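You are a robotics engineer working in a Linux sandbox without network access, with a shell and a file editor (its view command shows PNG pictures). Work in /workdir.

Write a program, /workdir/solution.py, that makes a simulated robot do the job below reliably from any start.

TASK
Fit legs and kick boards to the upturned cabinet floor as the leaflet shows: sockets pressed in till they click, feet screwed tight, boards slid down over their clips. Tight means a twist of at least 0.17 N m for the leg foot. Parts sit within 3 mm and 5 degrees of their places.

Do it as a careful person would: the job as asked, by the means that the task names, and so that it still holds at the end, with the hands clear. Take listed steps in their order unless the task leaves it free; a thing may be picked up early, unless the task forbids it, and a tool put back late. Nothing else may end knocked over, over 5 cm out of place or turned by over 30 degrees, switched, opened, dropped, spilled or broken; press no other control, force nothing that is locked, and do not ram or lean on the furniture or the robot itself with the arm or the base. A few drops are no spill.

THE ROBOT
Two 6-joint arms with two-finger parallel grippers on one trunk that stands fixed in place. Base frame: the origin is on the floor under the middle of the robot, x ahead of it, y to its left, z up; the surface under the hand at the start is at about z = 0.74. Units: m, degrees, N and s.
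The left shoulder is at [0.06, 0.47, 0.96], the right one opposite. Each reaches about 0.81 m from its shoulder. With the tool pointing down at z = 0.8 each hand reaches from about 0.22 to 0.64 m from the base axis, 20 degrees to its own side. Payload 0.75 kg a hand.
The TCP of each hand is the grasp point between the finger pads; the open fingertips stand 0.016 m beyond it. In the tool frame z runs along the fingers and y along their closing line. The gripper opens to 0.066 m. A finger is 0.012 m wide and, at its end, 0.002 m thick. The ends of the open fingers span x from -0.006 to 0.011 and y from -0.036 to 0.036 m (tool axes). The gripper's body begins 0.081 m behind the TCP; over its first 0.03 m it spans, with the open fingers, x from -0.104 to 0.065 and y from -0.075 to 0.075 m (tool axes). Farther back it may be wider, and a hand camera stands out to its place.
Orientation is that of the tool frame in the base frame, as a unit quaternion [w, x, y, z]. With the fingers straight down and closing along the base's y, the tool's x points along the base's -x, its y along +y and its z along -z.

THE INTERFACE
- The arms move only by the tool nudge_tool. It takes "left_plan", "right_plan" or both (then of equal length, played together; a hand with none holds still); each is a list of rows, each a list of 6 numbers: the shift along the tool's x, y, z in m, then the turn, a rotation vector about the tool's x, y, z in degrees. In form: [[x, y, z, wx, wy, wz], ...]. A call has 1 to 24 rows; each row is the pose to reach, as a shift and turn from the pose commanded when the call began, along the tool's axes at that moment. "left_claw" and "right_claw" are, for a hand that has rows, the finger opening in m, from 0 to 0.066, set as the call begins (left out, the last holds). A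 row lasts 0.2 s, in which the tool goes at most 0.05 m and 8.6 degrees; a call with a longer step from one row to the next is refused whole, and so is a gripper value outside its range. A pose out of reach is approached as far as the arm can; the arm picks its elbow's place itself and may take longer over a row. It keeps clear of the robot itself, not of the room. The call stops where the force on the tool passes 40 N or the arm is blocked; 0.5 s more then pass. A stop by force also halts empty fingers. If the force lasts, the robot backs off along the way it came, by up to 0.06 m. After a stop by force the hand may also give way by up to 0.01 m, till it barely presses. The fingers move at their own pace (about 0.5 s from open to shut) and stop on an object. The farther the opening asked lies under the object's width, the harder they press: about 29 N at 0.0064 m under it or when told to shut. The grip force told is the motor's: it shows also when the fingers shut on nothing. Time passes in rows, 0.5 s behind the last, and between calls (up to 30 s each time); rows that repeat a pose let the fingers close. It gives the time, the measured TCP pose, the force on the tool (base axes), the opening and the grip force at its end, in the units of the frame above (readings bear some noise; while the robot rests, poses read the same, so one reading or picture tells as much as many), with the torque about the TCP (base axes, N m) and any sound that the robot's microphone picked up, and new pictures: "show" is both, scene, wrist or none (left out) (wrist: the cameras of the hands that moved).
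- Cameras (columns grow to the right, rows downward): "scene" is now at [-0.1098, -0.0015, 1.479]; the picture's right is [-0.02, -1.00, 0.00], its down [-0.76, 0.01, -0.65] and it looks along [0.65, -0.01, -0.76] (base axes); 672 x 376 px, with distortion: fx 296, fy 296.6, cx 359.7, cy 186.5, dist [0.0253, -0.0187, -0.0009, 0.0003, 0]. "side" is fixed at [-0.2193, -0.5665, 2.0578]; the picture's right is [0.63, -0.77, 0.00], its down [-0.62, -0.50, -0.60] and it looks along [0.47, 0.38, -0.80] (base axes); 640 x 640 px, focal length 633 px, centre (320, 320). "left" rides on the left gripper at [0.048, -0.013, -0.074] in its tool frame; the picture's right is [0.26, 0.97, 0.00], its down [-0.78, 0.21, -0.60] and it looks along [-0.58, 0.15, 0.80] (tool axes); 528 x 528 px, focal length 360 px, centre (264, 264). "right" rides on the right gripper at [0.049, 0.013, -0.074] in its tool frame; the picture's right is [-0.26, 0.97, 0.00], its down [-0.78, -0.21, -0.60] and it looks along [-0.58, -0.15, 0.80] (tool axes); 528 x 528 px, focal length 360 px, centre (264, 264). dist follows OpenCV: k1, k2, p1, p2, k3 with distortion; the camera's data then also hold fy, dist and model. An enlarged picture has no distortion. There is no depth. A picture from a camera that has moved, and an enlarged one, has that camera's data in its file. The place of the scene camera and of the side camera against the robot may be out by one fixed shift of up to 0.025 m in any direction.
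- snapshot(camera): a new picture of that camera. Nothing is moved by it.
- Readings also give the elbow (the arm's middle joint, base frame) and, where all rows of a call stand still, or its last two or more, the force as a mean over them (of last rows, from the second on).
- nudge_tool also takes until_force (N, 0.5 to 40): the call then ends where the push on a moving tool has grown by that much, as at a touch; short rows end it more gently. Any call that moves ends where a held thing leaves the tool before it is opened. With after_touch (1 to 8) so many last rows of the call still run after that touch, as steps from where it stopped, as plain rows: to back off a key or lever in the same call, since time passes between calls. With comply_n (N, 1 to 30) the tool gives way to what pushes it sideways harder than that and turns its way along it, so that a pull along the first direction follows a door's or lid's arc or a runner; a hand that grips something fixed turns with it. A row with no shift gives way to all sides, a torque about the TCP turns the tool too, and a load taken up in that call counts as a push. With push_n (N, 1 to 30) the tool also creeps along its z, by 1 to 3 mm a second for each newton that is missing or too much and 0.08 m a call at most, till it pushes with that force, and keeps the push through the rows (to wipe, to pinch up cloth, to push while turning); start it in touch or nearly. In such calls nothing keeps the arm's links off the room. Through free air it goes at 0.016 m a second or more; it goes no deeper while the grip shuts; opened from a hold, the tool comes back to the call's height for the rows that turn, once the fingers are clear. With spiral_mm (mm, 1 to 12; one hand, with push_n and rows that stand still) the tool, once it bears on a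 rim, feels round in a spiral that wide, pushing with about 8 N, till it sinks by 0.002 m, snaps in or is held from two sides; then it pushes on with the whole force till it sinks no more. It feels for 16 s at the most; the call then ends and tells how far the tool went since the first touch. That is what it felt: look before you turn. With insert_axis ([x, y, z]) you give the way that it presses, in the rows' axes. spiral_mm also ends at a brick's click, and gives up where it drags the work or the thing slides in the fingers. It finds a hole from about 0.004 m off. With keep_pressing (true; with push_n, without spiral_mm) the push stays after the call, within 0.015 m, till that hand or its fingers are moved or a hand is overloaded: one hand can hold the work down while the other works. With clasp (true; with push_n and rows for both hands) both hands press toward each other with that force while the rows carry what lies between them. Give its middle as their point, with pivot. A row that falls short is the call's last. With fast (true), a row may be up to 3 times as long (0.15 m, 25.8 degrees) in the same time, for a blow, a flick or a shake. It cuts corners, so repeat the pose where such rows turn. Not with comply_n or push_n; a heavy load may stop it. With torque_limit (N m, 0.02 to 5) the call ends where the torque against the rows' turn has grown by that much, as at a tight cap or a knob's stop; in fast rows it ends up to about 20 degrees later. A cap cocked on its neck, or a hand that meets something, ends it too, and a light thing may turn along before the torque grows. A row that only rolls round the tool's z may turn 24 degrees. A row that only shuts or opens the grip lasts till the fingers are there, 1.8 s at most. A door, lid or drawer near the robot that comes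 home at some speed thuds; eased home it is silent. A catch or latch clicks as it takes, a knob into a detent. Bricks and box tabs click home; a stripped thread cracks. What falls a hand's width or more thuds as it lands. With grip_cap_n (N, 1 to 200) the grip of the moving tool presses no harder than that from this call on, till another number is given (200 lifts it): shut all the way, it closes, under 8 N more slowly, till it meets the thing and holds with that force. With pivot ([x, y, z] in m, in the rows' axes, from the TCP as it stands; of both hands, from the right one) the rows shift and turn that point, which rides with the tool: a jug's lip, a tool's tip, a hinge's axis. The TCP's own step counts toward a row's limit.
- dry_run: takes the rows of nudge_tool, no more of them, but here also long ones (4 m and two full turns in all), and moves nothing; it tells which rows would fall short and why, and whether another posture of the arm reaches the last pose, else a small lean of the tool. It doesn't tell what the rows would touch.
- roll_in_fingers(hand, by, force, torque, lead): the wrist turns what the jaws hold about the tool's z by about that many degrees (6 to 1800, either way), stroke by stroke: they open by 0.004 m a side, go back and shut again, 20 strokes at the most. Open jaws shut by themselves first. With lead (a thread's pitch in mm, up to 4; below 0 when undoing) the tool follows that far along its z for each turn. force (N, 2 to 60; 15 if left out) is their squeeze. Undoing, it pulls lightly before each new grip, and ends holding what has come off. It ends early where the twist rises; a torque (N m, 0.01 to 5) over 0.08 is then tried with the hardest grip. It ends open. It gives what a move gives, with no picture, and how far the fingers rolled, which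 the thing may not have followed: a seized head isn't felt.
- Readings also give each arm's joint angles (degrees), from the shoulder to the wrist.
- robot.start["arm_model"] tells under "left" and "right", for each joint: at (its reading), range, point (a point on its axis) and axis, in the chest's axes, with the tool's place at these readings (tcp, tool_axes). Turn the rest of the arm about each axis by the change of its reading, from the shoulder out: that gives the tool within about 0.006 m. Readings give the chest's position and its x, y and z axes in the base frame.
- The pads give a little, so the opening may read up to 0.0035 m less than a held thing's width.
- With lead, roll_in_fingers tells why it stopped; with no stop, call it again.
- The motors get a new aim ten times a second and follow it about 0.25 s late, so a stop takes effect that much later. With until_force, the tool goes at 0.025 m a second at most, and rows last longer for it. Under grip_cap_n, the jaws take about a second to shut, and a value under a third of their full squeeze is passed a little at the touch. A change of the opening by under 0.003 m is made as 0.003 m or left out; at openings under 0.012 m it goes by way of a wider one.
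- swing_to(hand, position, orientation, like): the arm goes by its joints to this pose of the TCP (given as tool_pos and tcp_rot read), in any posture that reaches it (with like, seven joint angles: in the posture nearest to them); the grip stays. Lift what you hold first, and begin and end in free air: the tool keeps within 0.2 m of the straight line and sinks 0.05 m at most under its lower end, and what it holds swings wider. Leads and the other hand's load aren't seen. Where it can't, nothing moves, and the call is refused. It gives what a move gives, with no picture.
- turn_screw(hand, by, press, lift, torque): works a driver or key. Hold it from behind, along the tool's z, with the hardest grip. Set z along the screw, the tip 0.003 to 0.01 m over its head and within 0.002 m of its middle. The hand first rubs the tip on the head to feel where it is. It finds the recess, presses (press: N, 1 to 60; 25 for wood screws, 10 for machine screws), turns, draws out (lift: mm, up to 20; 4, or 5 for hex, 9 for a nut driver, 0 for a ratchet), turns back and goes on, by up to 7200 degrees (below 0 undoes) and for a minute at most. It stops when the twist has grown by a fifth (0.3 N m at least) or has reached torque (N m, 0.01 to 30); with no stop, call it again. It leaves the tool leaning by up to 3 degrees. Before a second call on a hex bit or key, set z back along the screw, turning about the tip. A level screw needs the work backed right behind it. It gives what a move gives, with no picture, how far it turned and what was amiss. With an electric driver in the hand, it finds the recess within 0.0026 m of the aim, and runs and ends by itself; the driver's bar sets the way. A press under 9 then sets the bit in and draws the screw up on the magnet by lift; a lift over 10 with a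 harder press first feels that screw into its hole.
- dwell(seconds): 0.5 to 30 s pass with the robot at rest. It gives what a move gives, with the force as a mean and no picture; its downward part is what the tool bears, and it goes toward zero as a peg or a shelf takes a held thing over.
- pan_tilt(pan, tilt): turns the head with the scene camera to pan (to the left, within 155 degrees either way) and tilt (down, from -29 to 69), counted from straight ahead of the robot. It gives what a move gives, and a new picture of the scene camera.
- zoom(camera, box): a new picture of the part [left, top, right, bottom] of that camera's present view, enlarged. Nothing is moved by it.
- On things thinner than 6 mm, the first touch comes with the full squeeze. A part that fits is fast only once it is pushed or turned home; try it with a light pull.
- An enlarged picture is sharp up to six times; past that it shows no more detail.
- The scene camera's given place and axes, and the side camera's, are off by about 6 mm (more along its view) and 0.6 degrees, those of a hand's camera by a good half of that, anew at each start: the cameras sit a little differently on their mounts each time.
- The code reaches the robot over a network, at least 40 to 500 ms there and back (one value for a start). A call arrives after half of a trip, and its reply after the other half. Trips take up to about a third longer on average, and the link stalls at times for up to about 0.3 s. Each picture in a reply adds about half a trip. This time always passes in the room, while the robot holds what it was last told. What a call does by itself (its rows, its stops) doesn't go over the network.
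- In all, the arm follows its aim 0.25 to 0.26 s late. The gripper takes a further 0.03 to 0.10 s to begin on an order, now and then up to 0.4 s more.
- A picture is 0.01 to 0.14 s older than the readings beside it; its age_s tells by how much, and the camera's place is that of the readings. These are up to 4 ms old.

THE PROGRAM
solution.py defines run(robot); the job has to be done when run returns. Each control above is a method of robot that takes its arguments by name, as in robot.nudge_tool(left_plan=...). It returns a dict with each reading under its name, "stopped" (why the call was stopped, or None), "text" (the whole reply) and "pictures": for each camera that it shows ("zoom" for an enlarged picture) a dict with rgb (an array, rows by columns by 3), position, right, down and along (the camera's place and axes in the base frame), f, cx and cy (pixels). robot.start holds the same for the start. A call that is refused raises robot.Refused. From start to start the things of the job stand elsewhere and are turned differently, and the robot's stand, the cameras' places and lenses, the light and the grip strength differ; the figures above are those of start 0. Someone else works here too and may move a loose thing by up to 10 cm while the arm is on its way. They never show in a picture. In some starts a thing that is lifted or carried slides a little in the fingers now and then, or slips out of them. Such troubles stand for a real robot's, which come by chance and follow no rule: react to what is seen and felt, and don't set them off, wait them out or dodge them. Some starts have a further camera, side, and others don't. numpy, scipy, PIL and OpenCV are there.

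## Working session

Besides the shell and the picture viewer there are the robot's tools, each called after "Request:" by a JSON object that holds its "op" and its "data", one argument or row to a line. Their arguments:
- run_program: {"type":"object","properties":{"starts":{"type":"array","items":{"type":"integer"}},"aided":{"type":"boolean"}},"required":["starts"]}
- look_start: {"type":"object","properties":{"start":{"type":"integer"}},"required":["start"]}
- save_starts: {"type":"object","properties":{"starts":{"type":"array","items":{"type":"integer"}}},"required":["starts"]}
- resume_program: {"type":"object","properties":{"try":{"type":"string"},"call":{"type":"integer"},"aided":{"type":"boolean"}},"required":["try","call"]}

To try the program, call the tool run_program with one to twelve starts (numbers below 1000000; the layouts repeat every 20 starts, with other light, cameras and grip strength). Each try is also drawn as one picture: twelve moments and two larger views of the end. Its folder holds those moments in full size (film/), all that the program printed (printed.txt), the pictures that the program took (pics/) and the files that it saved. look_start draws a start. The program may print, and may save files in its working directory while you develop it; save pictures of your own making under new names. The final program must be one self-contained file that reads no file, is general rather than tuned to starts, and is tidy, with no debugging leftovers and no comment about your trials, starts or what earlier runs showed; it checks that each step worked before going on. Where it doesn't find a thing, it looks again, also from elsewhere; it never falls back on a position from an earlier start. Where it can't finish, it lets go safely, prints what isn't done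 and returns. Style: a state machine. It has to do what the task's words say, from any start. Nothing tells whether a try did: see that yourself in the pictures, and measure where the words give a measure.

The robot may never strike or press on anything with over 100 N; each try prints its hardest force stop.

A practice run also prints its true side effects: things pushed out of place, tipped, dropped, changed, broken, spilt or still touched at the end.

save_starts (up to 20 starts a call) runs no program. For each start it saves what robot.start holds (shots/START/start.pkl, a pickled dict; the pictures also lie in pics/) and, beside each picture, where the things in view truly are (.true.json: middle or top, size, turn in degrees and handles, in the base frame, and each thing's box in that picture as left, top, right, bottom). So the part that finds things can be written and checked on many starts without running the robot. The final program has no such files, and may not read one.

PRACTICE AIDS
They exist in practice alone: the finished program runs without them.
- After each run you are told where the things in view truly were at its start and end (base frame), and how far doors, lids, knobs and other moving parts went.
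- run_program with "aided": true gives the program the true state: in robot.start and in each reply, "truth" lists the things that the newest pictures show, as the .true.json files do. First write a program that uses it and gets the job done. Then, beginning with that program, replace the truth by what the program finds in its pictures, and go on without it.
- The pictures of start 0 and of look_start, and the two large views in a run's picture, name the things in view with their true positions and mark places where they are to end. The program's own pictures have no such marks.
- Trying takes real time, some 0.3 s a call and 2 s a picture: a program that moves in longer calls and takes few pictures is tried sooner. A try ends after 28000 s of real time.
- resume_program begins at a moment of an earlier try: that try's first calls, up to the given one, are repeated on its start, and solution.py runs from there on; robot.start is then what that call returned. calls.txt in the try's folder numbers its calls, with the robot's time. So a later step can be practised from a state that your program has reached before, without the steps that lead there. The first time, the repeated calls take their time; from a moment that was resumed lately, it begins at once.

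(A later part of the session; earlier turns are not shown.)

```bash
cd /workdir; cat src/p9*; cat src/p6*
```

```text
# ---------------------------------------------------------------- the job

MOST_SETBACKS = 30
MOST_FETCHES = 120


class Job:
    """The state machine: each state is a method that gives the next one."""

    def __init__(self, robot):
        self.robot = robot
        self.hands = [Hand(robot, "left"), Hand(robot, "right")]
        self.head = self.world = self.pick = self.routes = self.origin = self.doubted = None
        self.setbacks = self.fetches = self.searches = 0
        self.urgency = {}

    def run(self, state):
        while state and self.setbacks < MOST_SETBACKS + 5:
            try:
                state = state()
            except (Trouble, self.robot.Refused, ValueError, LookupError) as trouble:
                print(f"Setback: {trouble}.")
                self.setbacks += 1
                state = self.recover
        self.report()

    def report(self):
        done = [thing.seat for thing in self.world.things if thing.fast] if self.world else []
        left = collections.Counter(seat.kind.name for seat in SEATS if seat not in done)
        print("Not done: " + ", ".join(f"{count} x {name}" for name, count in left.items()) if left else "All parts are fitted.")

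    def clear_for(self, worker=None):
        """Park every hand but the one that is to work."""
        for hand in self.hands:
            if hand is not worker:
                hand.park()

    def urgent(self, thing):
        """Whether a loose part lies on the cabinet floor, or will be shut in by what is fitted before it."""
        world = self.world
        key = thing, thing.frame.tobytes(), world.open_seats()[0].kind
        if key not in self.urgency and world.panel.covers(thing.middle[None], 0.13)[0]:
            later, seat = world.foreseen(thing.kind)
            now, then = (Routes(one, self.hands, seat).ease(thing) for one in (world, later))
            self.urgency[key] = now < HOPELESS and (world.on_floor(thing) or then > max(now + 6, 12))
        return self.urgency.get(key, False)

    # States

    def calibrate(self):
        for hand in self.hands:
            hand.swing(hand.rest)
        self.head = Head(self.robot)
        self.world = World(calibrate(self.head, self.hands))
        for hand in self.hands:
            hand.world, hand.parked = self.world, True
        return self.survey

    def survey(self):
        """Find what is missing with the head's camera."""
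        self.clear_for()
        finder = Finder(self.head.overview(self.world.bench, 2, 3), self.world)
        finder.review()
        finder.complete()
        self.world.adopt()
        return self.search if any(map(self.world.missing, PARTS)) and self.searches < 6 else self.choose

    def search(self):
        """Look for what is still missing with the hands' cameras, from new places each time."""
        world = self.world
        self.searches += 1
        for (x, y), hand in itertools.product(((0, 0.08), (0.17, 0.1), (0.1, 0.33), (-0.1, 0.33), (0, 0.52)), self.hands):
            for joints in lookouts(hand, world.floor @ shift(x, y * hand.sign), 3)[self.searches % 3:][:1]:
                if any(map(world.missing, PARTS)):
                    self.clear_for(hand)
                    hand.travel(joints, OPEN)
                    Finder(hand.look(), world).add(PARTS, 0.5, lying=True)
        world.adopt()
        return self.choose

    def choose(self):
        """Settle what to do next, and with which hand."""
        world, seats = self.world, self.world.open_seats()
        if self.doubted:
            return self.inspect
        if any(thing.seat and not thing.fast for thing in world.things):
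            return self.fasten
        if not seats or self.fetches >= MOST_FETCHES:
            return self.finish
        urgent = [thing for thing in world.loose(*PARTS) if self.urgent(thing)]
        for thing in (thing for thing in urgent if thing.kind is not seats[0].kind):
            later, seat = world.foreseen(thing.kind)
            self.routes = Routes(later, self.hands, seat)
            self.routes.add_detours([thing], use_floor=False)
            cost, self.pick = self.routes.best_detour(Routes(world, self.hands, seat).picks([thing], (0, *SKEWS)))
            if cost < HOPELESS:
                return self.fetch
        things = world.loose(seats[0].kind)
        for group, seat in itertools.product(([thing for thing in things if thing in urgent], things), seats):
            if group:
                self.routes = Routes(world, self.hands, seat)
                cost, self.pick = self.routes.best_pick(group)
                if cost < HOPELESS:
                    return self.fetch
        self.setbacks += 4
        world.things = [thing for thing in world.things if thing not in things]
        raise Trouble(f"no {seats[0].kind.name} was found that a hand can fit")

    def fetch(self):
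        pick, hand = self.pick, self.pick.arm
        self.fetches += 1
        self.clear_for(hand)
        hand.travel(hand.solve(backed(pick.thing.frame @ pick.approach, HOVER)), pick.opening)
        before = pick.thing.frame
        hand.sight(pick.thing)
        if (np.array(gap(before, pick.thing.frame)) > (6 * MM, 6 * DEG)).any():
            return self.choose
        self.origin = pick.thing.frame
        hand.take(pick)
        return self.deliver

    def deliver(self):
        """Fit the load, unless it is not its turn or another grip would do much better."""
        hand, routes, thing = self.pick.arm, self.routes, self.pick.thing
        if routes.world is not self.world or routes.extra[self.pick.index] >= 1:
            return self.put_down
        grip = inverse(hand.hold)
        costs = routes.fitting_costs(hand, grip[None], np.array([hand.width]), [thing])[:, 0]
        if costs.min() > REGRIP + 1 and costs.min() > min(routes.set_down(hand, grip, hand.width, thing)[0], HOPELESS):
            return self.put_down
        self.doubted = routes.seat
        hand.fit(routes.seat, routes.twins[costs.argmin()])
        if thing.kind not in (SOCKETS, FEET):
            rise = hand.gauge(thing)
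            if np.isnan(rise):
                return self.check
            thing.fast = rise < 2 * MM
        self.doubted = None
        return self.check

    def put_down(self):
        hand = self.pick.arm
        spot = self.routes.set_down(hand, inverse(hand.hold), hand.width, hand.load)[1]
        hand.set_down(self.origin if spot is None else spot)
        return self.check

    def fasten(self):
        """Screw or push home the part that stands in its seat."""
        world = self.world
        thing = next(thing for thing in world.things if thing.seat and not thing.fast)
        hand, how = (best_sweep if thing.kind is FEET else best_push)(world, self.hands, thing)
        self.clear_for(hand)
        self.doubted = thing.seat
        (hand.screw if thing.kind is FEET else hand.tamp)(thing, how)
        thing.frame, thing.fast, self.doubted = world.home(thing.seat), True, None
        return self.check

    def inspect(self):
        """Look closely at a seat where something went wrong: is a part in it, and if not, are its guides there?"""
        world, seat, self.doubted = self.world, self.doubted, None
        known = [thing for thing in world.things if thing.seat is seat]
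        part = known[0] if known else Thing(seat.kind, world.berth(seat), seat)
        for thing in (part, *(guide for guide in world.guides(seat) if guide.kind not in (PANELS, SOCKETS))):
            hand, posture = best_lookout(world, self.hands, thing)
            self.clear_for(hand)
            hand.travel(posture, OPEN)
            rise = hand.gauge(thing, 0.25 if thing in world.things else 0.48)
            if np.isnan(rise):
                world.things = [other for other in world.things if other is not thing]
            elif thing is part:
                world.things = [other for other in world.things if other is not part and (other.seat or other.kind is not part.kind)]
                world.things.append(part)
                part.fast = rise < 2 * MM and part.kind not in (SOCKETS, FEET)
                break
        return self.check

    def check(self):
        """See where the cabinet floor lies now, and whether the loose things are still in their places."""
        world = self.world
        self.clear_for()
        finder = Finder(self.head.overview(world.bench, 1, 2), world)
        finder.find_floor()
        changed = finder.review() or any(map(world.missing, PARTS))
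        return self.finish if self.setbacks >= MOST_SETBACKS else self.survey if changed else self.choose

    def recover(self):
        """Get the working hand free, and remember the pose in which things went wrong."""
        if not self.world:
            return self.calibrate if self.setbacks < 4 else None
        for hand in (hand for hand in self.hands if not hand.parked):
            self.world.failures.append((hand, hand.tool))
            hand.withdraw()
        if any(hand.load for hand in self.hands):
            return self.put_down
        return self.finish if self.setbacks >= MOST_SETBACKS else self.check

    def finish(self):
        self.clear_for()


def run(robot):
    job = Job(robot)
    job.run(job.calibrate)
# ---------------------------------------------------------------- things

def resting(shape, down):
    """A shape's pose when it lies at the origin on the face that looks this way."""
    planes = ConvexHull(shape.corners).equations
    plane = planes[(planes[:, :3] @ down).argmax()]
    frame = pose(rotation=Rotation.align_vectors(-UP, plane[:3])[0].as_matrix())
    return shift(*-(frame[:2, :3] @ shape.middle), -plane[3]) @ frame


@dataclass(eq=False)
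class Kind:
    """A sort of thing: its tint is a span of brightness and one of warmth, both against the bench's."""
    name: str
    shape: Shape
    count: int
    tint: tuple
    downs: tuple = ()
    twins: tuple = (np.eye(4),)
    metal: bool = False

    def __post_init__(self):
        shape = self.shape
        self.rests = [resting(shape, down) for down in ((0, 0, -1), *self.downs)]
        points = np.random.default_rng(0).uniform(shape.low, shape.high, (3000, 3))
        self.filling = points[shape.distance(points) < -0.8 * MM][:90]
        self.skin = shape.points[::max(1, len(shape.points) // 200)]

    def span(self, rest):
        """The turn in degrees after which a part that rests in this way looks the same again."""
        return 360 / len([twin for twin in self.twins if np.allclose(twin[:3, :3] @ rest[2, :3], rest[2, :3])])

    def upright(self, frame):
        return any((frame @ twin)[2, 2] > 0.95 for twin in self.twins)

    def marks(self, frame):
        """Points of a thing in this pose that show its tint; bright metal shows it on top only."""
        points = apply(frame, self.filling)
        if self.metal and abs(frame[2, 2]) > 0.9:
            points[:, 2] = apply(frame, self.shape.corners)[:, 2].max()
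        return points


def turns(count):
    return tuple(turn("z", 360 * k / count) for k in range(count))


def flipped(shape, axis):
    return pose(UP * shape.high[2]) @ step_pose(np.r_[0, 0, 0, np.pi * unit(np.array(axis, float))])


WOOD, WALNUT = (-0.6, 0.7, 0.09, 0.5), (-1.7, -0.3, 0.1, 0.52)
BOARD_DOWNS = (0, -1, 0), (0, 1, 0), (0, 0, 1)
SOCKETS = Kind("socket", SOCKET, 4, (-4, -0.65, -0.5, -0.02), ((1, 0, 0.26), (0, 0, 1)), turns(4))
POSTS = Kind("post", POST, 4, (-1.5, -0.2, -0.45, -0.08), ((1, 0, 0), (0, 0, 1)), turns(4))
CLIPS = Kind("clip", CLIP, 4, (-1.6, 0.5, 0.55, 3), ((0, 1, 0), (-1, 0, 0)), (np.eye(4), flipped(CLIP, (1, 0, 0))))
FEET = Kind("foot", FOOT, 4, (-4, 1, -0.5, -0.09), ((1, 0, -0.54), (0, 0, 1)), turns(16))
LONG_BOARDS = Kind("long board", LONG_BOARD, 1, WALNUT, BOARD_DOWNS)
SHORT_BOARDS = Kind("short board", SHORT_BOARD, 1, WALNUT, BOARD_DOWNS)
TRIMS = Kind("corner trim", TRIM, 1, (-0.8, 0.3, -0.45, -0.11), ((-1, 0, 0), (1, 0, 0), (1, 1, 0)),
             (np.eye(4), flipped(TRIM, (1, 1, 0))), metal=True)
STRIPS = Kind("strip", STRIP, 1, WOOD, (), turns(2))
RACKS = Kind("rack", RACK, 1, WOOD, (), turns(2))
PANELS = Kind("floor", PANEL, 1, WOOD)
CARDS = Kind("leaflet", CARD, 1, WOOD)
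BOARDS = LONG_BOARDS, SHORT_BOARDS
PARTS = *BOARDS, POSTS, FEET, SOCKETS, CLIPS, TRIMS
POCKET = 8 * MM
BENCH = np.array([[-0.232, -0.67], [0.42, 0.67]])


@dataclass(eq=False)
class Thing:
    """A thing on the bench. One that has a seat is fast once it is found pressed or screwed home."""
    kind: Kind
    frame: np.ndarray
    seat: object = None
    score: float = 1.0
    fast: bool = False

    @property
    def middle(self):
        return apply(self.frame, self.kind.shape.middle[None])[0]

    @property
    def corners(self):
        return apply(self.frame, self.kind.shape.corners)

    def distance(self, points):
        return self.kind.shape.distance(apply(inverse(self.frame), points))

    def covers(self, points, margin=0.0):
        """Whether points lie over this thing's base."""
        local, shape = apply(inverse(self.frame), points)[..., :2], self.kind.shape
        return ((local > shape.low[:2] - margin) & (local < shape.high[:2] + margin)).all(-1)


def screens(things, around=None, margin=1.5 * MM):
    """These things as what may hide another; with a thing given, only its neighbours."""
    return [(thing.kind.shape, thing.frame, margin) for thing in things if around is None or thing is not around
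            and np.linalg.norm(thing.middle - around.middle) < thing.kind.shape.radius + around.kind.shape.radius + 0.1]


class Finder:
    """Finds things in one view by their tints and their edges."""

    def __init__(self, view, world):
        self.view, self.world, self.tints = view, world, {}
        self.shrink = max(1, round(1.2 * MM * view.focal / (view.eye[2] - BENCH_Z)))
        ticks = [np.arange(*span, 4 * MM) for span in world.bench.T]
        self.grid = np.stack(np.meshgrid(*ticks, [BENCH_Z]), -1).reshape(-1, 3)
        self.grid = self.grid[view.shows(view.pixels(self.grid))]
        small = cv2.resize(view.shades, None, fx=1 / self.shrink, fy=1 / self.shrink, interpolation=cv2.INTER_AREA)
        pixels = (np.moveaxis(np.indices(small.shape[:2])[::-1], 0, -1) + 0.5) * self.shrink - 0.5
        ground = view.on_level(pixels, BENCH_Z)[..., :2]
        self.unseen = ((ground < world.bench[0]) | (ground > world.bench[1])).any(-1).astype(np.uint8)
        self.unseen[[0, -1]] = self.unseen[:, [0, -1]] = 1
        for hulls, frame, margin in view.screens:
            self.paint(self.unseen, hulls, frame, 2 * margin)
        small = small - self.bench_shade(small)
        self.brightness, self.warmth = small.mean(2), small[..., 0] - small[..., 2]

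    def bench_shade(self, small):
        """The bench's own colour at each pixel, as a smooth surface."""
        y, x = np.indices(small.shape[:2]) / max(small.shape) - 0.5
        terms = np.dstack([x ** i * y ** j for i in range(4) for j in range(4 - i)]).astype(np.float32)
        bare = self.grid[self.sample(self.hidden(self.world.things), self.grid) == 0][::5]
< truncated lines 331-352 >
...ew.eye) @ self.view.frame[:3, 2]).clip(0.02)
            outline = cv2.convexHull(self.pixels(cloud).clip(-5000, 5000).round().astype(np.int32))
            cv2.fillConvexPoly(mask, outline, 1)
            cv2.polylines(mask, [outline], True, 1, 1 + int(2 * margin * self.view.focal / depth.mean() / self.shrink))

    def hidden(self, things):
        """The pixels that are off the bench, or taken up by the hand or by these things."""
        mask = self.unseen.copy()
        for thing in things:
            self.paint(mask, thing.kind.shape, thing.frame, 1.5 * MM)
        return mask

    def tinted(self, tint):
        """For each pixel, from 1 where it has this tint to -1."""
        if tint not in self.tints:
            margins = [(self.brightness - tint[0]) / 0.1, (tint[1] - self.brightness) / 0.1,
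                       (self.warmth - tint[2]) / 0.04, (tint[3] - self.warmth) / 0.04]
            self.tints[tint] = np.clip(np.minimum.reduce(margins), -1, 1)
        return self.tints[tint]

    def evidence(self, kind, but=None):
        """The kind's tint; where a known thing shows, nothing counts against it, nor for it if they look alike."""
        things = self.world.all(CARDS, *PARTS) if kind in PARTS else self.world.things
        things = [thing for thing in things if thing is not but]
        alike = [thing for thing in things if max(thing.kind.tint[2], kind.tint[2]) < min(thing.kind.tint[3], kind.tint[3])]
        tint = self.tinted(kind.tint)
        return np.where(self.hidden(things), 0.7 * np.maximum(tint, 0) * (1 - self.hidden(alike)), tint)

    def guesses(self, kind, rest, evidence, count):
        """The likeliest rough poses of a kind that rests in this way."""
        shape = kind.shape
        places = self.grid + UP * self.world.support(kind, self.grid)[:, None]
        near = cv2.dilate(cv2.blur(evidence, (3, 3)), np.ones((17, 17), np.uint8))
        places = places[self.sample(near, places + UP * kind.marks(rest)[:, 2].mean()) > 0.3]
        for card in self.world.all(CARDS):
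            local = apply(inverse(card.frame), places)
            places = places[(local[:, 0] < -5 * MM) | (abs(local[:, 1]) > CARD.high[1])]
        reach = np.linalg.norm(apply(rest, shape.corners)[:, :2], axis=1).max()
        span = kind.span(rest)
        angles = np.linspace(0, span, round(span * DEG * reach / (6 * MM)), endpoint=False)
        cells = np.unique((places[:, :2] // 0.12) @ [1, 100], return_inverse=True)[1]
        fills, groups = [], []
        for k, angle in enumerate(angles):
            points = kind.marks(turn("z", angle) @ rest)
            fill = self.sample(evidence, places[:, None] + points[:10]).mean(1)
            fill[fill > -0.1] = self.sample(evidence, places[fill > -0.1, None] + points[10:]).mean(1)
            fills.append(fill)
            groups += [(fill[cells == cell].max(), k, cell) for cell in np.unique(cells[fill > 0.1])]
        rows = []
        for best, k, cell in sorted(groups)[-200:]:
            chosen = (cells == cell) & (fills[k] > max(0.1, best - 0.45))
            centre = places[chosen].mean(0)
            guess = Thing(kind, pose(centre) @ turn("z", angles[k]) @ rest)
            others = screens(self.world.all(*PARTS), guess)
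            edges = edge_scores(self.view, shape, guess.frame, places[chosen] - centre, 3 * MM, others)
            rows += list(np.c_[edges * (1 + fills[k][chosen]), np.full(len(edges), angles[k]), places[chosen]])
        rows = np.reshape(rows, (-1, 5))
        while count and len(rows):
            _, angle, *place = rows[rows[:, 0].argmax()]
            yield pose(place) @ turn("z", angle) @ rest, 2 * MM / reach / DEG
            alike = abs((rows[:, 1] - angle + span / 2) % span - span / 2) < 50
            rows, count = rows[~alike | (np.linalg.norm(rows[:, 2:] - place, axis=1) > 0.016)], count - 1

    def rate(self, thing, evidence=None):
        """Score how well a thing shows at its place; give how much of it is in sight, and the edges it explains."""
        shape, others = thing.kind.shape, screens(self.world.things, thing)
        trace = Trace(self.view, shape, thing.frame, 1.5 * MM, others)
        thing.score = 0.0
        if len(trace.index) < 12:
            return 0.0, 0.0
        weights, trust = trace.pull(thing.frame, 0.5 * MM)[1], trace.trust
        evidence = self.evidence(thing.kind, thing) if evidence is None else evidence
        votes = self.sample(evidence, thing.kind.marks(thing.frame))
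        tint = np.clip(0.4 + votes.sum() / (abs(votes).sum() + 12), 0, 1)
        thing.score = tint * np.average(weights, weights=trust) * min(1.0, 0.5 + trace.sight)
        return trace.sight, (tint * weights - 0.3) @ trust * shape.spacing

    def refine(self, thing, radius, angles=(0,)):
        """The pose near a thing's own in which it shows best."""
        shape, others = thing.kind.shape, screens(self.world.things, thing)
        frame = search_shape(shape, thing.frame, self.view, radius, angles, others, 1.5 * MM)
        return fit_shape(shape, frame, self.view, blurs=(1.5, 0.8, 0.5), others=others)[0]

    def candidates(self, kind, lying):
        evidence = self.evidence(kind).astype(np.float32)
        count = 4 + self.world.missing(kind) * (4 if kind in (CLIPS, TRIMS) else 1)
        upright = [kind.rests[0]] + [shift(z=POCKET) @ kind.rests[0]] * (kind in BOARDS)
        guesses = [guess for rest in upright + kind.rests[1:] * lying for guess in self.guesses(kind, rest, evidence, count)]
        for frame, angle in guesses + [(frame, 1) for frame in self.world.niches(kind)]:
            thing = Thing(kind, frame)
            thing.frame = self.refine(thing, 6.1 * MM, (-angle, 0, angle))
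            yield self.rate(thing, evidence)[1] * (1.15 if frame[2, 2] > 0.9 else 1), thing

    def add(self, kinds, least, lying=False):
        """Put the best suited things of these kinds into the world, up to their numbers."""
        found = [one for kind in kinds if self.world.missing(kind) for one in self.candidates(kind, lying)]
        for _, thing in sorted(found, key=lambda one: -one[0]):
            if self.world.missing(thing.kind) and not self.world.overlaps(thing):
                self.rate(thing)
                if thing.score > least + 0.2 * self.world.refuted(thing):
                    self.world.things.append(thing)

    def review(self):
        """Drop the loose things that no longer show where they were; whether there were any."""
        gone = []
        for thing in self.world.loose(*PARTS, STRIPS, RACKS):
            frame, before = thing.frame, thing.score
            thing.frame = self.refine(thing, 4.6 * MM)
            if self.rate(thing)[0] > 0.35 and thing.score < min(0.3, 0.5 * before):
                gone.append(thing)
            thing.frame, thing.score = frame, max(thing.score, 0.8 * before)
        self.world.things = [thing for thing in self.world.things if thing not in gone]
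        return bool(gone)

    def add_card(self):
        shifts = disc(0.16, 3 * MM)
        shifts = shifts[abs(shifts[:, 0]) < 0.05]
        frames = [self.world.floor @ shift(0.265, 0, BENCH_Z - FLOOR_Z) @ turn("z", angle) @ turn("y", 25)
                  for angle in range(-15, 16)]
        scores = np.array([edge_scores(self.view, CARD, frame, shifts, 3 * MM) for frame in frames])
        which, where = np.unravel_index(scores.argmax(), scores.shape)
        self.world.things.append(Thing(CARDS, pose(shifts[where]) @ frames[which]))

    def complete(self):
        """Look for all that is missing: first for what shows clearly, then for the rest."""
        if self.world.missing(CARDS):
            self.add_card()
        self.add((STRIPS,), 0.06)
        self.add(BOARDS, 0.35, lying=True)
        self.add((RACKS,), 0.15)
        for least, lying in ((0.58, False), (0.45, True), (0.33, True)):
            self.add(PARTS, least, lying)
        self.add((STRIPS, RACKS), 0.15)

    def find_floor(self):
        """Follow the cabinet floor, which is loose, to where it now lies."""
        world = self.world
        others = screens(world.things, world.panel)
        for radius, angles, step in ((0.012, range(-2, 3), 1.2 * MM), (0.12, range(-30, 31), 3 * MM)):
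            frame = search_shape(PANEL, world.floor, self.view, radius, angles, others, step)
            frame, share = fit_shape(PANEL, frame, self.view, blurs=(3, 1.5, 0.8, 0.5, 0.3), others=others)
            if share > 0.5:
                return world.move_floor(frame)
        raise Trouble("the cabinet floor was not made out")


@dataclass(eq=False)
class Seat:
    """A part's place in the floor's frame, what guides it, how deep it goes, and how far short it is let go."""
    kind: Kind
    frame: np.ndarray
    guides: tuple
    depth: float
    short: float = 0.0


def on_leg(kind, leg, guide, bottom, depth, angle=0, short=0):
    return Seat(kind, pose(LEGS[leg] + bottom * MM * UP) @ turn("z", angle), (guide,), depth * MM, short * MM)


# The leaflet's steps. Legs are numbered front left, front right, back right, back left.
STEPS = (
    [on_leg(SOCKETS, leg, PANELS, -11, 11) for leg in (3, 2, 0, 1)],
    [on_leg(POSTS, leg, SOCKETS, 5, 24) for leg in (3, 2, 0, 1)],
    [on_leg(CLIPS, leg, POSTS, 29, 56, 180) for leg in (0, 1)],
    [on_leg(CLIPS, 2, POSTS, 29, 56, -90), on_leg(CLIPS, 1, POSTS, 43, 42, -90)],
    [on_leg(FEET, leg, POSTS, 63.7, 21.2, short=12) for leg in (3, 2, 0, 1)],
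    [Seat(LONG_BOARDS, shift(-100.8 * MM, 15 * MM) @ turn("z", -90), (CLIPS,), 43 * MM)],
    [Seat(SHORT_BOARDS, shift(7.5 * MM, -120.8 * MM), (CLIPS,), 57 * MM)],
    [Seat(TRIMS, shift(-108.8 * MM, -128.8 * MM), BOARDS, 90 * MM, 16 * MM)])
SEATS = [seat for step in STEPS for seat in step]


class World:
    """What is known to be on the bench, and what went wrong so far."""

    def __init__(self, floor):
        self.panel = Thing(PANELS, floor)
        self.things, self.bench = [self.panel], BENCH + floor[:2, 3]
        self.failures, self.phantoms = [], []

    @property
    def floor(self):
        return self.panel.frame

    def home(self, seat):
        return self.floor @ seat.frame

    def berth(self, seat):
        """Where a part stands when it is let go in a seat."""
        return raised(self.home(seat), seat.short)

    def guides(self, seat):
        """The things along which a part slides into a seat, the lowest first."""
        near = self.touching(Thing(seat.kind, self.home(seat)))
        return sorted((thing for thing in near if thing.kind in seat.guides and (thing.seat or thing.kind is PANELS)),
                      key=lambda thing: round(thing.frame[2, 3], 3))

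    def mouth(self, seat, guide):
        """The point at which a part enters a guide."""
        points, top = apply(self.home(seat), seat.kind.shape.points), guide.corners[:, 2].max()
        near = points[guide.distance(points) < 3 * MM]
        return np.r_[(near.min(0) + near.max(0))[:2] / 2, top]

    def all(self, *kinds):
        return [thing for thing in self.things if thing.kind in kinds]

    def loose(self, *kinds):
        return [thing for thing in self.all(*kinds) if not thing.seat]

    def missing(self, kind):
        return kind.count - len(self.all(kind))

    def empty(self, seats):
        filled = [thing.seat for thing in self.things]
        return [seat for seat in seats if seat not in filled]

    def open_seats(self):
        """The seats still to be filled in the first step that is not done."""
        return next(filter(None, map(self.empty, STEPS)), [])

    def niches(self, kind):
        """Poses inside other things in which one of this kind may stand."""
        if kind is RACKS:
            return [raised(board.frame @ shift(x * MM, y * MM), BENCH_Z - board.frame[2, 3]) for board in self.loose(*BOARDS)
                    if board.kind.upright(board.frame) for x in range(-30, 31, 10) for y in (-46, 30)]
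        return [frame for seat in self.open_seats() if seat.kind is kind for frame in (self.home(seat), self.berth(seat))]

    def adopt(self):
        """Count the loose parts that stand in an open seat as put there."""
        for thing, seat in itertools.product(self.loose(*PARTS), self.open_seats()):
            if thing.kind is seat.kind and not thing.seat and self.empty([seat]):
                for frame, twin in itertools.product((self.home(seat), self.berth(seat)), thing.kind.twins):
                    if (np.array(gap(thing.frame @ twin, frame)) < (4 * MM, 12 * DEG)).all():
                        thing.seat, thing.frame = seat, frame

    def touching(self, thing):
        points = apply(thing.frame, thing.kind.shape.points)
        return [other for other in self.things if other is not thing and other.distance(points).min() < 3 * MM]

    def refuted(self, thing):
        """How often a closer look found no such thing at this place."""
        return sum(other.kind is thing.kind and np.linalg.norm(other.middle - thing.middle) < 0.012 for other in self.phantoms)

    def mishaps(self, arm, tools):
        """The extra cost of tool poses that are like those in which something went wrong."""
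        costs = np.zeros(len(tools))
        for failed in (tool for other, tool in self.failures if other is arm):
            near = np.linalg.norm(tools[:, :2, 3] - failed[:2, 3], axis=1) < 0.035
            costs += 2.0 * near * ((tools[:, :3, :3] * failed[:3, :3]).sum((1, 2)) > 2.9)
        return costs

    def move_floor(self, frame):
        for thing in self.things:
            if thing is not self.panel and (thing.seat or self.on_floor(thing)):
                thing.frame = frame @ inverse(self.floor) @ thing.frame
        self.panel.frame = frame

    def on_floor(self, thing):
        return self.panel.covers(thing.middle[None])[0]

    def support(self, kind, points):
        """How far above the bench a thing of this kind stands at these points."""
        heights = np.zeros(len(points))
        for holder, kinds, height in ((PANELS, PARTS, FLOOR_Z - BENCH_Z), (STRIPS, (FEET,), POCKET)):
            for thing in self.all(holder) if kind in kinds else ():
                heights[thing.covers(points)] = height
        return heights

    def overlaps(self, thing):
        points = apply(thing.frame, thing.kind.filling)
        rivals = self.all(*PARTS) if thing.kind in PARTS else self.things
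        return any((other.distance(points) < (-MM if other.seat else 3 * MM)).mean() > (0.5 if other.seat else 0.08)
                   for other in rivals if other is not thing)

    def foreseen(self, kind):
        """This world with all that is fitted before the last part of a kind, and that part's seat."""
        seat = [seat for seat in SEATS if seat.kind is kind][-1]
        later = copy.copy(self)
        later.things = self.things + [Thing(other.kind, self.home(other), other) for other in self.empty(SEATS[:SEATS.index(seat)])]
        return later, seat
```

```bash
cd /workdir; cat src/p1* src/p2*
```

```text
"""Fit legs, kick boards and corner trim to an upturned cabinet floor.

The floor's hole pattern calibrates the head camera and both arms. Every part is
then found, measured again from the hand, gripped, measured in the fingers, set
in its place and checked. Poses are 4x4 matrices in the base frame; lengths are
in metres and angles in radians unless a name or a helper says otherwise.
"""
import collections
import contextlib
import copy
import functools
import itertools
from dataclasses import dataclass

import cv2
import numpy as np
from scipy.optimize import least_squares
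from scipy.spatial import ConvexHull
from scipy.spatial.transform import Rotation

MM = 1e-3
DEG = np.pi / 180
BENCH_Z = 0.74
UP = np.array([0.0, 0.0, 1.0])


# ---------------------------------------------------------------- poses

def pose(position=(0, 0, 0), rotation=None):
    out = np.eye(4)
    out[:3, 3] = position
    if rotation is not None:
        out[:3, :3] = rotation
    return out


def shift(x=0.0, y=0.0, z=0.0):
    return pose((x, y, z))


def axis_turn(axis, angle):
    """Rotation matrices about a coordinate axis, for one angle or an array."""
    angle = np.asarray(angle, float)
    i, j = (axis + 1) % 3, (axis + 2) % 3
    out = np.zeros(angle.shape + (3, 3))
    out[..., axis, axis] = 1
    out[..., i, i] = out[..., j, j] = np.cos(angle)
    out[..., j, i] = np.sin(angle)
    out[..., i, j] = -out[..., j, i]
    return out


def turn(axis, degrees):
    return pose(rotation=axis_turn("xyz".index(axis), degrees * DEG))


def inverse(frame):
    out = np.zeros_like(frame)
    back = np.swapaxes(frame[..., :3, :3], -1, -2)
    out[..., :3, :3] = back
    out[..., :3, 3] = -(back @ frame[..., :3, 3:])[..., 0]
    out[..., 3, 3] = 1
    return out


def apply(frame, points):
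    return points @ np.swapaxes(frame[..., :3, :3], -1, -2) + frame[..., None, :3, 3]


def step_pose(step):
    """The pose for a shift and a rotation vector."""
    return pose(step[:3], cv2.Rodrigues(np.asarray(step[3:], float))[0])


def pose_step(frame):
    """The shift and the rotation vector of a pose."""
    return np.concatenate([frame[..., :3, 3], Rotation.from_matrix(frame[..., :3, :3]).as_rotvec()], -1)


def gap(a, b):
    """Distance and angle between two poses."""
    step = pose_step(inverse(a) @ b)
    return np.linalg.norm(step[:3]), np.linalg.norm(step[3:])


def blend(a, b, share):
    return a @ step_pose(pose_step(inverse(a) @ b) * share)


def raised(frames, height):
    out = np.array(frames)
    out[..., 2, 3] += height
    return out


def heading(frame):
    return np.arctan2(frame[1, 0], frame[0, 0])


def unit(vectors):
    return vectors / np.maximum(np.linalg.norm(vectors, axis=-1, keepdims=True), 1e-12)


def quaternion_pose(position, wxyz):
    return pose(position, Rotation.from_quat(np.roll(wxyz, -1)).as_matrix())


TOOL_DOWN = turn("y", 180)


class Trouble(Exception):
    """A step did not work out."""
# ---------------------------------------------------------------- shapes

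class Hulls:
    """Convex solids, each kept as its bounding planes."""

    def __init__(self, clouds):
        self.clouds = [np.asarray(cloud, float) for cloud in clouds]
        planes = [np.unique(ConvexHull(cloud).equations.round(8), axis=0) for cloud in self.clouds]
        self.firsts = np.cumsum([0] + [len(one) for one in planes[:-1]])
        planes = np.concatenate(planes)
        self.normals, self.levels = planes[:, :3].T, planes[:, 3]
        self.corners = np.concatenate(self.clouds)
        self.low, self.high = self.corners.min(0), self.corners.max(0)
        self.middle = (self.low + self.high) / 2
        self.radius = np.linalg.norm(self.corners - self.middle, axis=1).max()

    def distance(self, points):
        """A lower bound of each point's distance; negative inside."""
        return np.maximum.reduceat(points @ self.normals + self.levels, self.firsts, -1).min(-1)

    def hides(self, points, eye, margin=0.0):
        """Whether a solid, grown by the margin, lies between each point and the eye."""
        heights = points @ self.normals + self.levels - margin
        rates = (eye - points) @ self.normals
        rates[abs(rates) < 1e-12] = 1e-12
        shares = -heights / rates
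        enter = np.maximum.reduceat(np.where(rates < 0, shares, 0), self.firsts, -1)
        leave = np.minimum.reduceat(np.where(rates > 0, shares, 1), self.firsts, -1)
        return (np.maximum(enter, 0) < np.minimum(leave, 1)).any(-1)


@dataclass
class Prism:
    """An upright prism over a counter-clockwise outline."""
    outline: np.ndarray
    bottom: float
    top: float
    round: bool = False

    def corners(self):
        return np.array([[x, y, z] for x, y in self.outline for z in (self.bottom, self.top)])

    def edges(self, spacing):
        """Rows of a point on an edge, the two faces' normals, and whether the edge is smooth."""
        following = np.roll(self.outline, -1, 0)
        normals = unit(np.c_[(following - self.outline)[:, ::-1] * [1, -1], np.zeros(len(following))])
        rows = []
        for k, (one, other) in enumerate(zip(self.outline, following)):
            rows += [np.r_[point, normals[k], sign * UP, 0]
                     for sign, z in ((-1, self.bottom), (1, self.top))
                     for point in along(np.r_[one, z], np.r_[other, z], spacing)]
            rows += [np.r_[point, normals[k - 1], normals[k], self.round]
                     for point in along(np.r_[one, self.bottom], np.r_[one, self.top], spacing)]
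        return np.array(rows)


def along(one, other, spacing):
    count = max(1, round(np.linalg.norm(other - one) / spacing))
    return one + (other - one) * (np.arange(count)[:, None] + 0.5) / count


def box(x, y, z):
    """A box from its spans in millimetres; a single number spans both ways."""
    (x0, x1), (y0, y1), (z0, z1) = (np.sort(span if np.ndim(span) else (-span, span)) * MM for span in (x, y, z))
    return Prism(np.array([[x0, y0], [x1, y0], [x1, y1], [x0, y1]]), z0, z1)


def rod(radius, z, x=0.0, y=0.0, sides=16):
    angles = np.arange(sides) * 2 * np.pi / sides
    radius = radius * 2 / (1 + np.cos(np.pi / sides))
    return Prism((np.c_[np.cos(angles), np.sin(angles)] * radius + [x, y]) * MM, z[0] * MM, z[1] * MM, True)


def tube(inner, outer, z):
    return [box(*spans, z) for sign in (-1, 1)
            for spans in (((sign * inner, sign * outer), outer), (outer, (sign * inner, sign * outer)))]


class Shape(Hulls):
    """A rigid thing made of prisms, with the edges by which it is seen; a ring below its top is a bore's bottom."""

    def __init__(self, prisms, fillet=0.0, rings=(), spacing=2.0):
        super().__init__([prism.corners() for prism in prisms])
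        self.spacing = spacing
        rows = np.concatenate([prism.edges(spacing * MM) for prism in prisms])
        point, one, other = rows[:, :3], rows[:, 3:6], rows[:, 6:9]
        beside, across, beyond = (self.distance(point + 0.05 * MM * unit(way)) < 0
                                  for way in (one - other, other - one, one + other))
        smooth = rows[:, 9] > 0
        convex = ~beyond & (smooth | ~beside & ~across)
        concave = beyond & (beside != across) & ~smooth
        rows[concave & beside, 3:6] *= -1
        rows[concave & across, 6:9] *= -1
        rows = np.c_[rows, convex, convex * ~smooth * fillet * MM, np.zeros(len(rows))][convex | concave]
        for radius, x, y, z in rings:
            angles = np.linspace(0, 2 * np.pi, max(16, round(2 * np.pi * radius / spacing)), endpoint=False)
            spokes = np.c_[np.cos(angles), np.sin(angles), np.zeros(len(angles))]
            rows = np.r_[rows, [np.r_[(radius * spoke + [x, y, z]) * MM, UP, unit(UP + 0.01 * spoke), 0, 0, 0, self.high[2] - z * MM]
                                for spoke in spokes]]
        _, kept = np.unique(rows[:, :3].round(5), axis=0, return_index=True)
        rows = rows[np.sort(kept)]
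        self.points, self.faces = rows[:, :3], rows[:, 3:9].reshape(-1, 2, 3)
        self.smooth, self.convex, self.fillets = rows[:, 9] > 0, rows[:, 10] > 0, rows[:, 11:12]
        self.depths = rows[:, 12]
        self.tangents = unit(np.cross(self.faces[:, 0], self.faces[:, 1]))

    def outline(self, eye):
        """The edge points seen from an eye, with their outward directions and how much each counts."""
        sight = unit(eye - self.points)
        facing = (self.faces @ sight[..., None])[..., 0]
        contour = (facing.prod(1) < 0) & self.convex
        outward = self.faces.sum(1)
        sideways = np.cross(self.tangents, sight)
        trust = np.minimum(1.5 * np.linalg.norm(sideways, axis=1), 1) * np.where(contour, 1.0, 0.5)
        sideways = unit(sideways) * np.sign((sideways * outward).sum(1, keepdims=True))
        seen = contour | ((facing.min(1) > 0.12) & ~self.smooth)
        mouths = self.points + sight * self.depths[:, None] / np.maximum(sight[:, 2:], 1e-3)
        seen &= (self.depths < MM) | ((mouths[:, :2] ** 2).sum(1) < 0.9 * (self.points[:, :2] ** 2).sum(1))
        seen[seen] = ~self.hides(mouths[seen] + 0.1 * MM * outward[seen], eye)
        points = self.points + self.fillets * (np.where(contour[:, None], sideways, unit(outward)) - outward)
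        return np.flatnonzero(seen), points[seen], sideways[seen], trust[seen]


def finger(side, opening):
    """The corners of a finger's blade and of its root, in the tool's frame."""
    sections = np.array([[16, 1, 4, 0, 2.5], [-3, -6, 11, 1, 7], [-30, -18, 19, 3, 19], [-54, -27, 27, 5, 26],
                         [-62, -27, 27, 5, 28], [-82, -24, 24, 4, 33]]) * MM
    corners = np.array([[[x, side * (opening / 2 + y), z] for x in spans[:2] for y in spans[2:]]
                        for z, *spans in sections])
    return [corners[:4].reshape(-1, 3), corners[3:].reshape(-1, 3)]


@functools.cache
def fingers(opening):
    return Hulls(finger(1, opening) + finger(-1, opening))


def hand_body(side):
    return [part.corners() for part in (box(28, 76, (-106, -79)), box((26, 64), (2 * side, -25 * side), (-99, -75)),
                                        box((-118, -40), 27, (-142, -101)), box((-42, 30), 30, (-215, -90)))]


FLOOR_Z = BENCH_Z + 18 * MM
CORNERS = np.array([[-1, 1, 0], [-1, -1, 0], [1, -1, 0], [1, 1, 0]])
LEGS = CORNERS * [65 * MM, 85 * MM, 0]
HOLES = (LEGS[:, None] + CORNERS * 16 * MM).reshape(-1, 3)


def board(length, rails):
    strips = [box((x + side * inner, x + side * 13.4), y, (0, 90))
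              for x in rails for side in (-1, 1) for inner, y in ((10.8, (0, 4.2)), (4.9, (4.2, 6.7)))]
    return Shape([box(length / 2, (-16, 0), (0, 90))] + strips, 0.4, spacing=2.5)


SOCKET = Shape([box(26.7, 26.7, (11, 16))] + tube(15.15, 20.3, (16, 39.9))
               + [rod(3.5, (0, 11), 16 * x, 16 * y, 8) for x, y, _ in CORNERS], 0.8)
POST = Shape([box(14.7, 14.7, (0, 79.9))], 0.75, [(11.4, 0, 0, 79.9), (11.4, 0, 0, 50.1)])
CLIP = Shape(tube(15.4, 18.7, (0, 13.9)) + [box((18.7, 32.1), 4, (3, 11)), box((32.1, 34.6), 9.9, (0, 13.9))], 0.7, spacing=1.5)
FOOT = Shape([rod(10, (0, 26)), rod(23.9, (26, 38))], 0.5, [(18.0, 0, 0, 38)])
LONG_BOARD = board(270, (-70, 100))
SHORT_BOARD = board(215, (-72.5, 57.5))
TRIM = Shape([box((-10.6, 7.6), (-10.6, 7.6), (0, 90))]
             + [box(*spans[::way], (0, 90)) for way in (1, -1)
                for spans in (((-10.6, -8.7), (7.6, 17.2)), ((8.7, 10.6), (7.6, 17.2)))], 0.2)

PANEL = Shape([box((-155, 115), 150, (-18, 0))], 0.5, [(4.1, x / MM, y / MM, 0) for x, y, _ in HOLES], 4.0)
STRIP = Shape([box(150, 26.5, (0, 22))], 0.5, [(11.5, 78 * k, 0, 22) for k in (-1.5, -0.5, 0.5, 1.5)], 4.0)
RACK = Shape([box(40, 65, (0, 8))] + [box(40, y, (8, 35)) for y in ((-65, -46.5), 29.5, (46.5, 65))], 0.5, spacing=4.0)
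CARD = Shape([box((0, 2), 210, (0, 290))], spacing=6.0)
```

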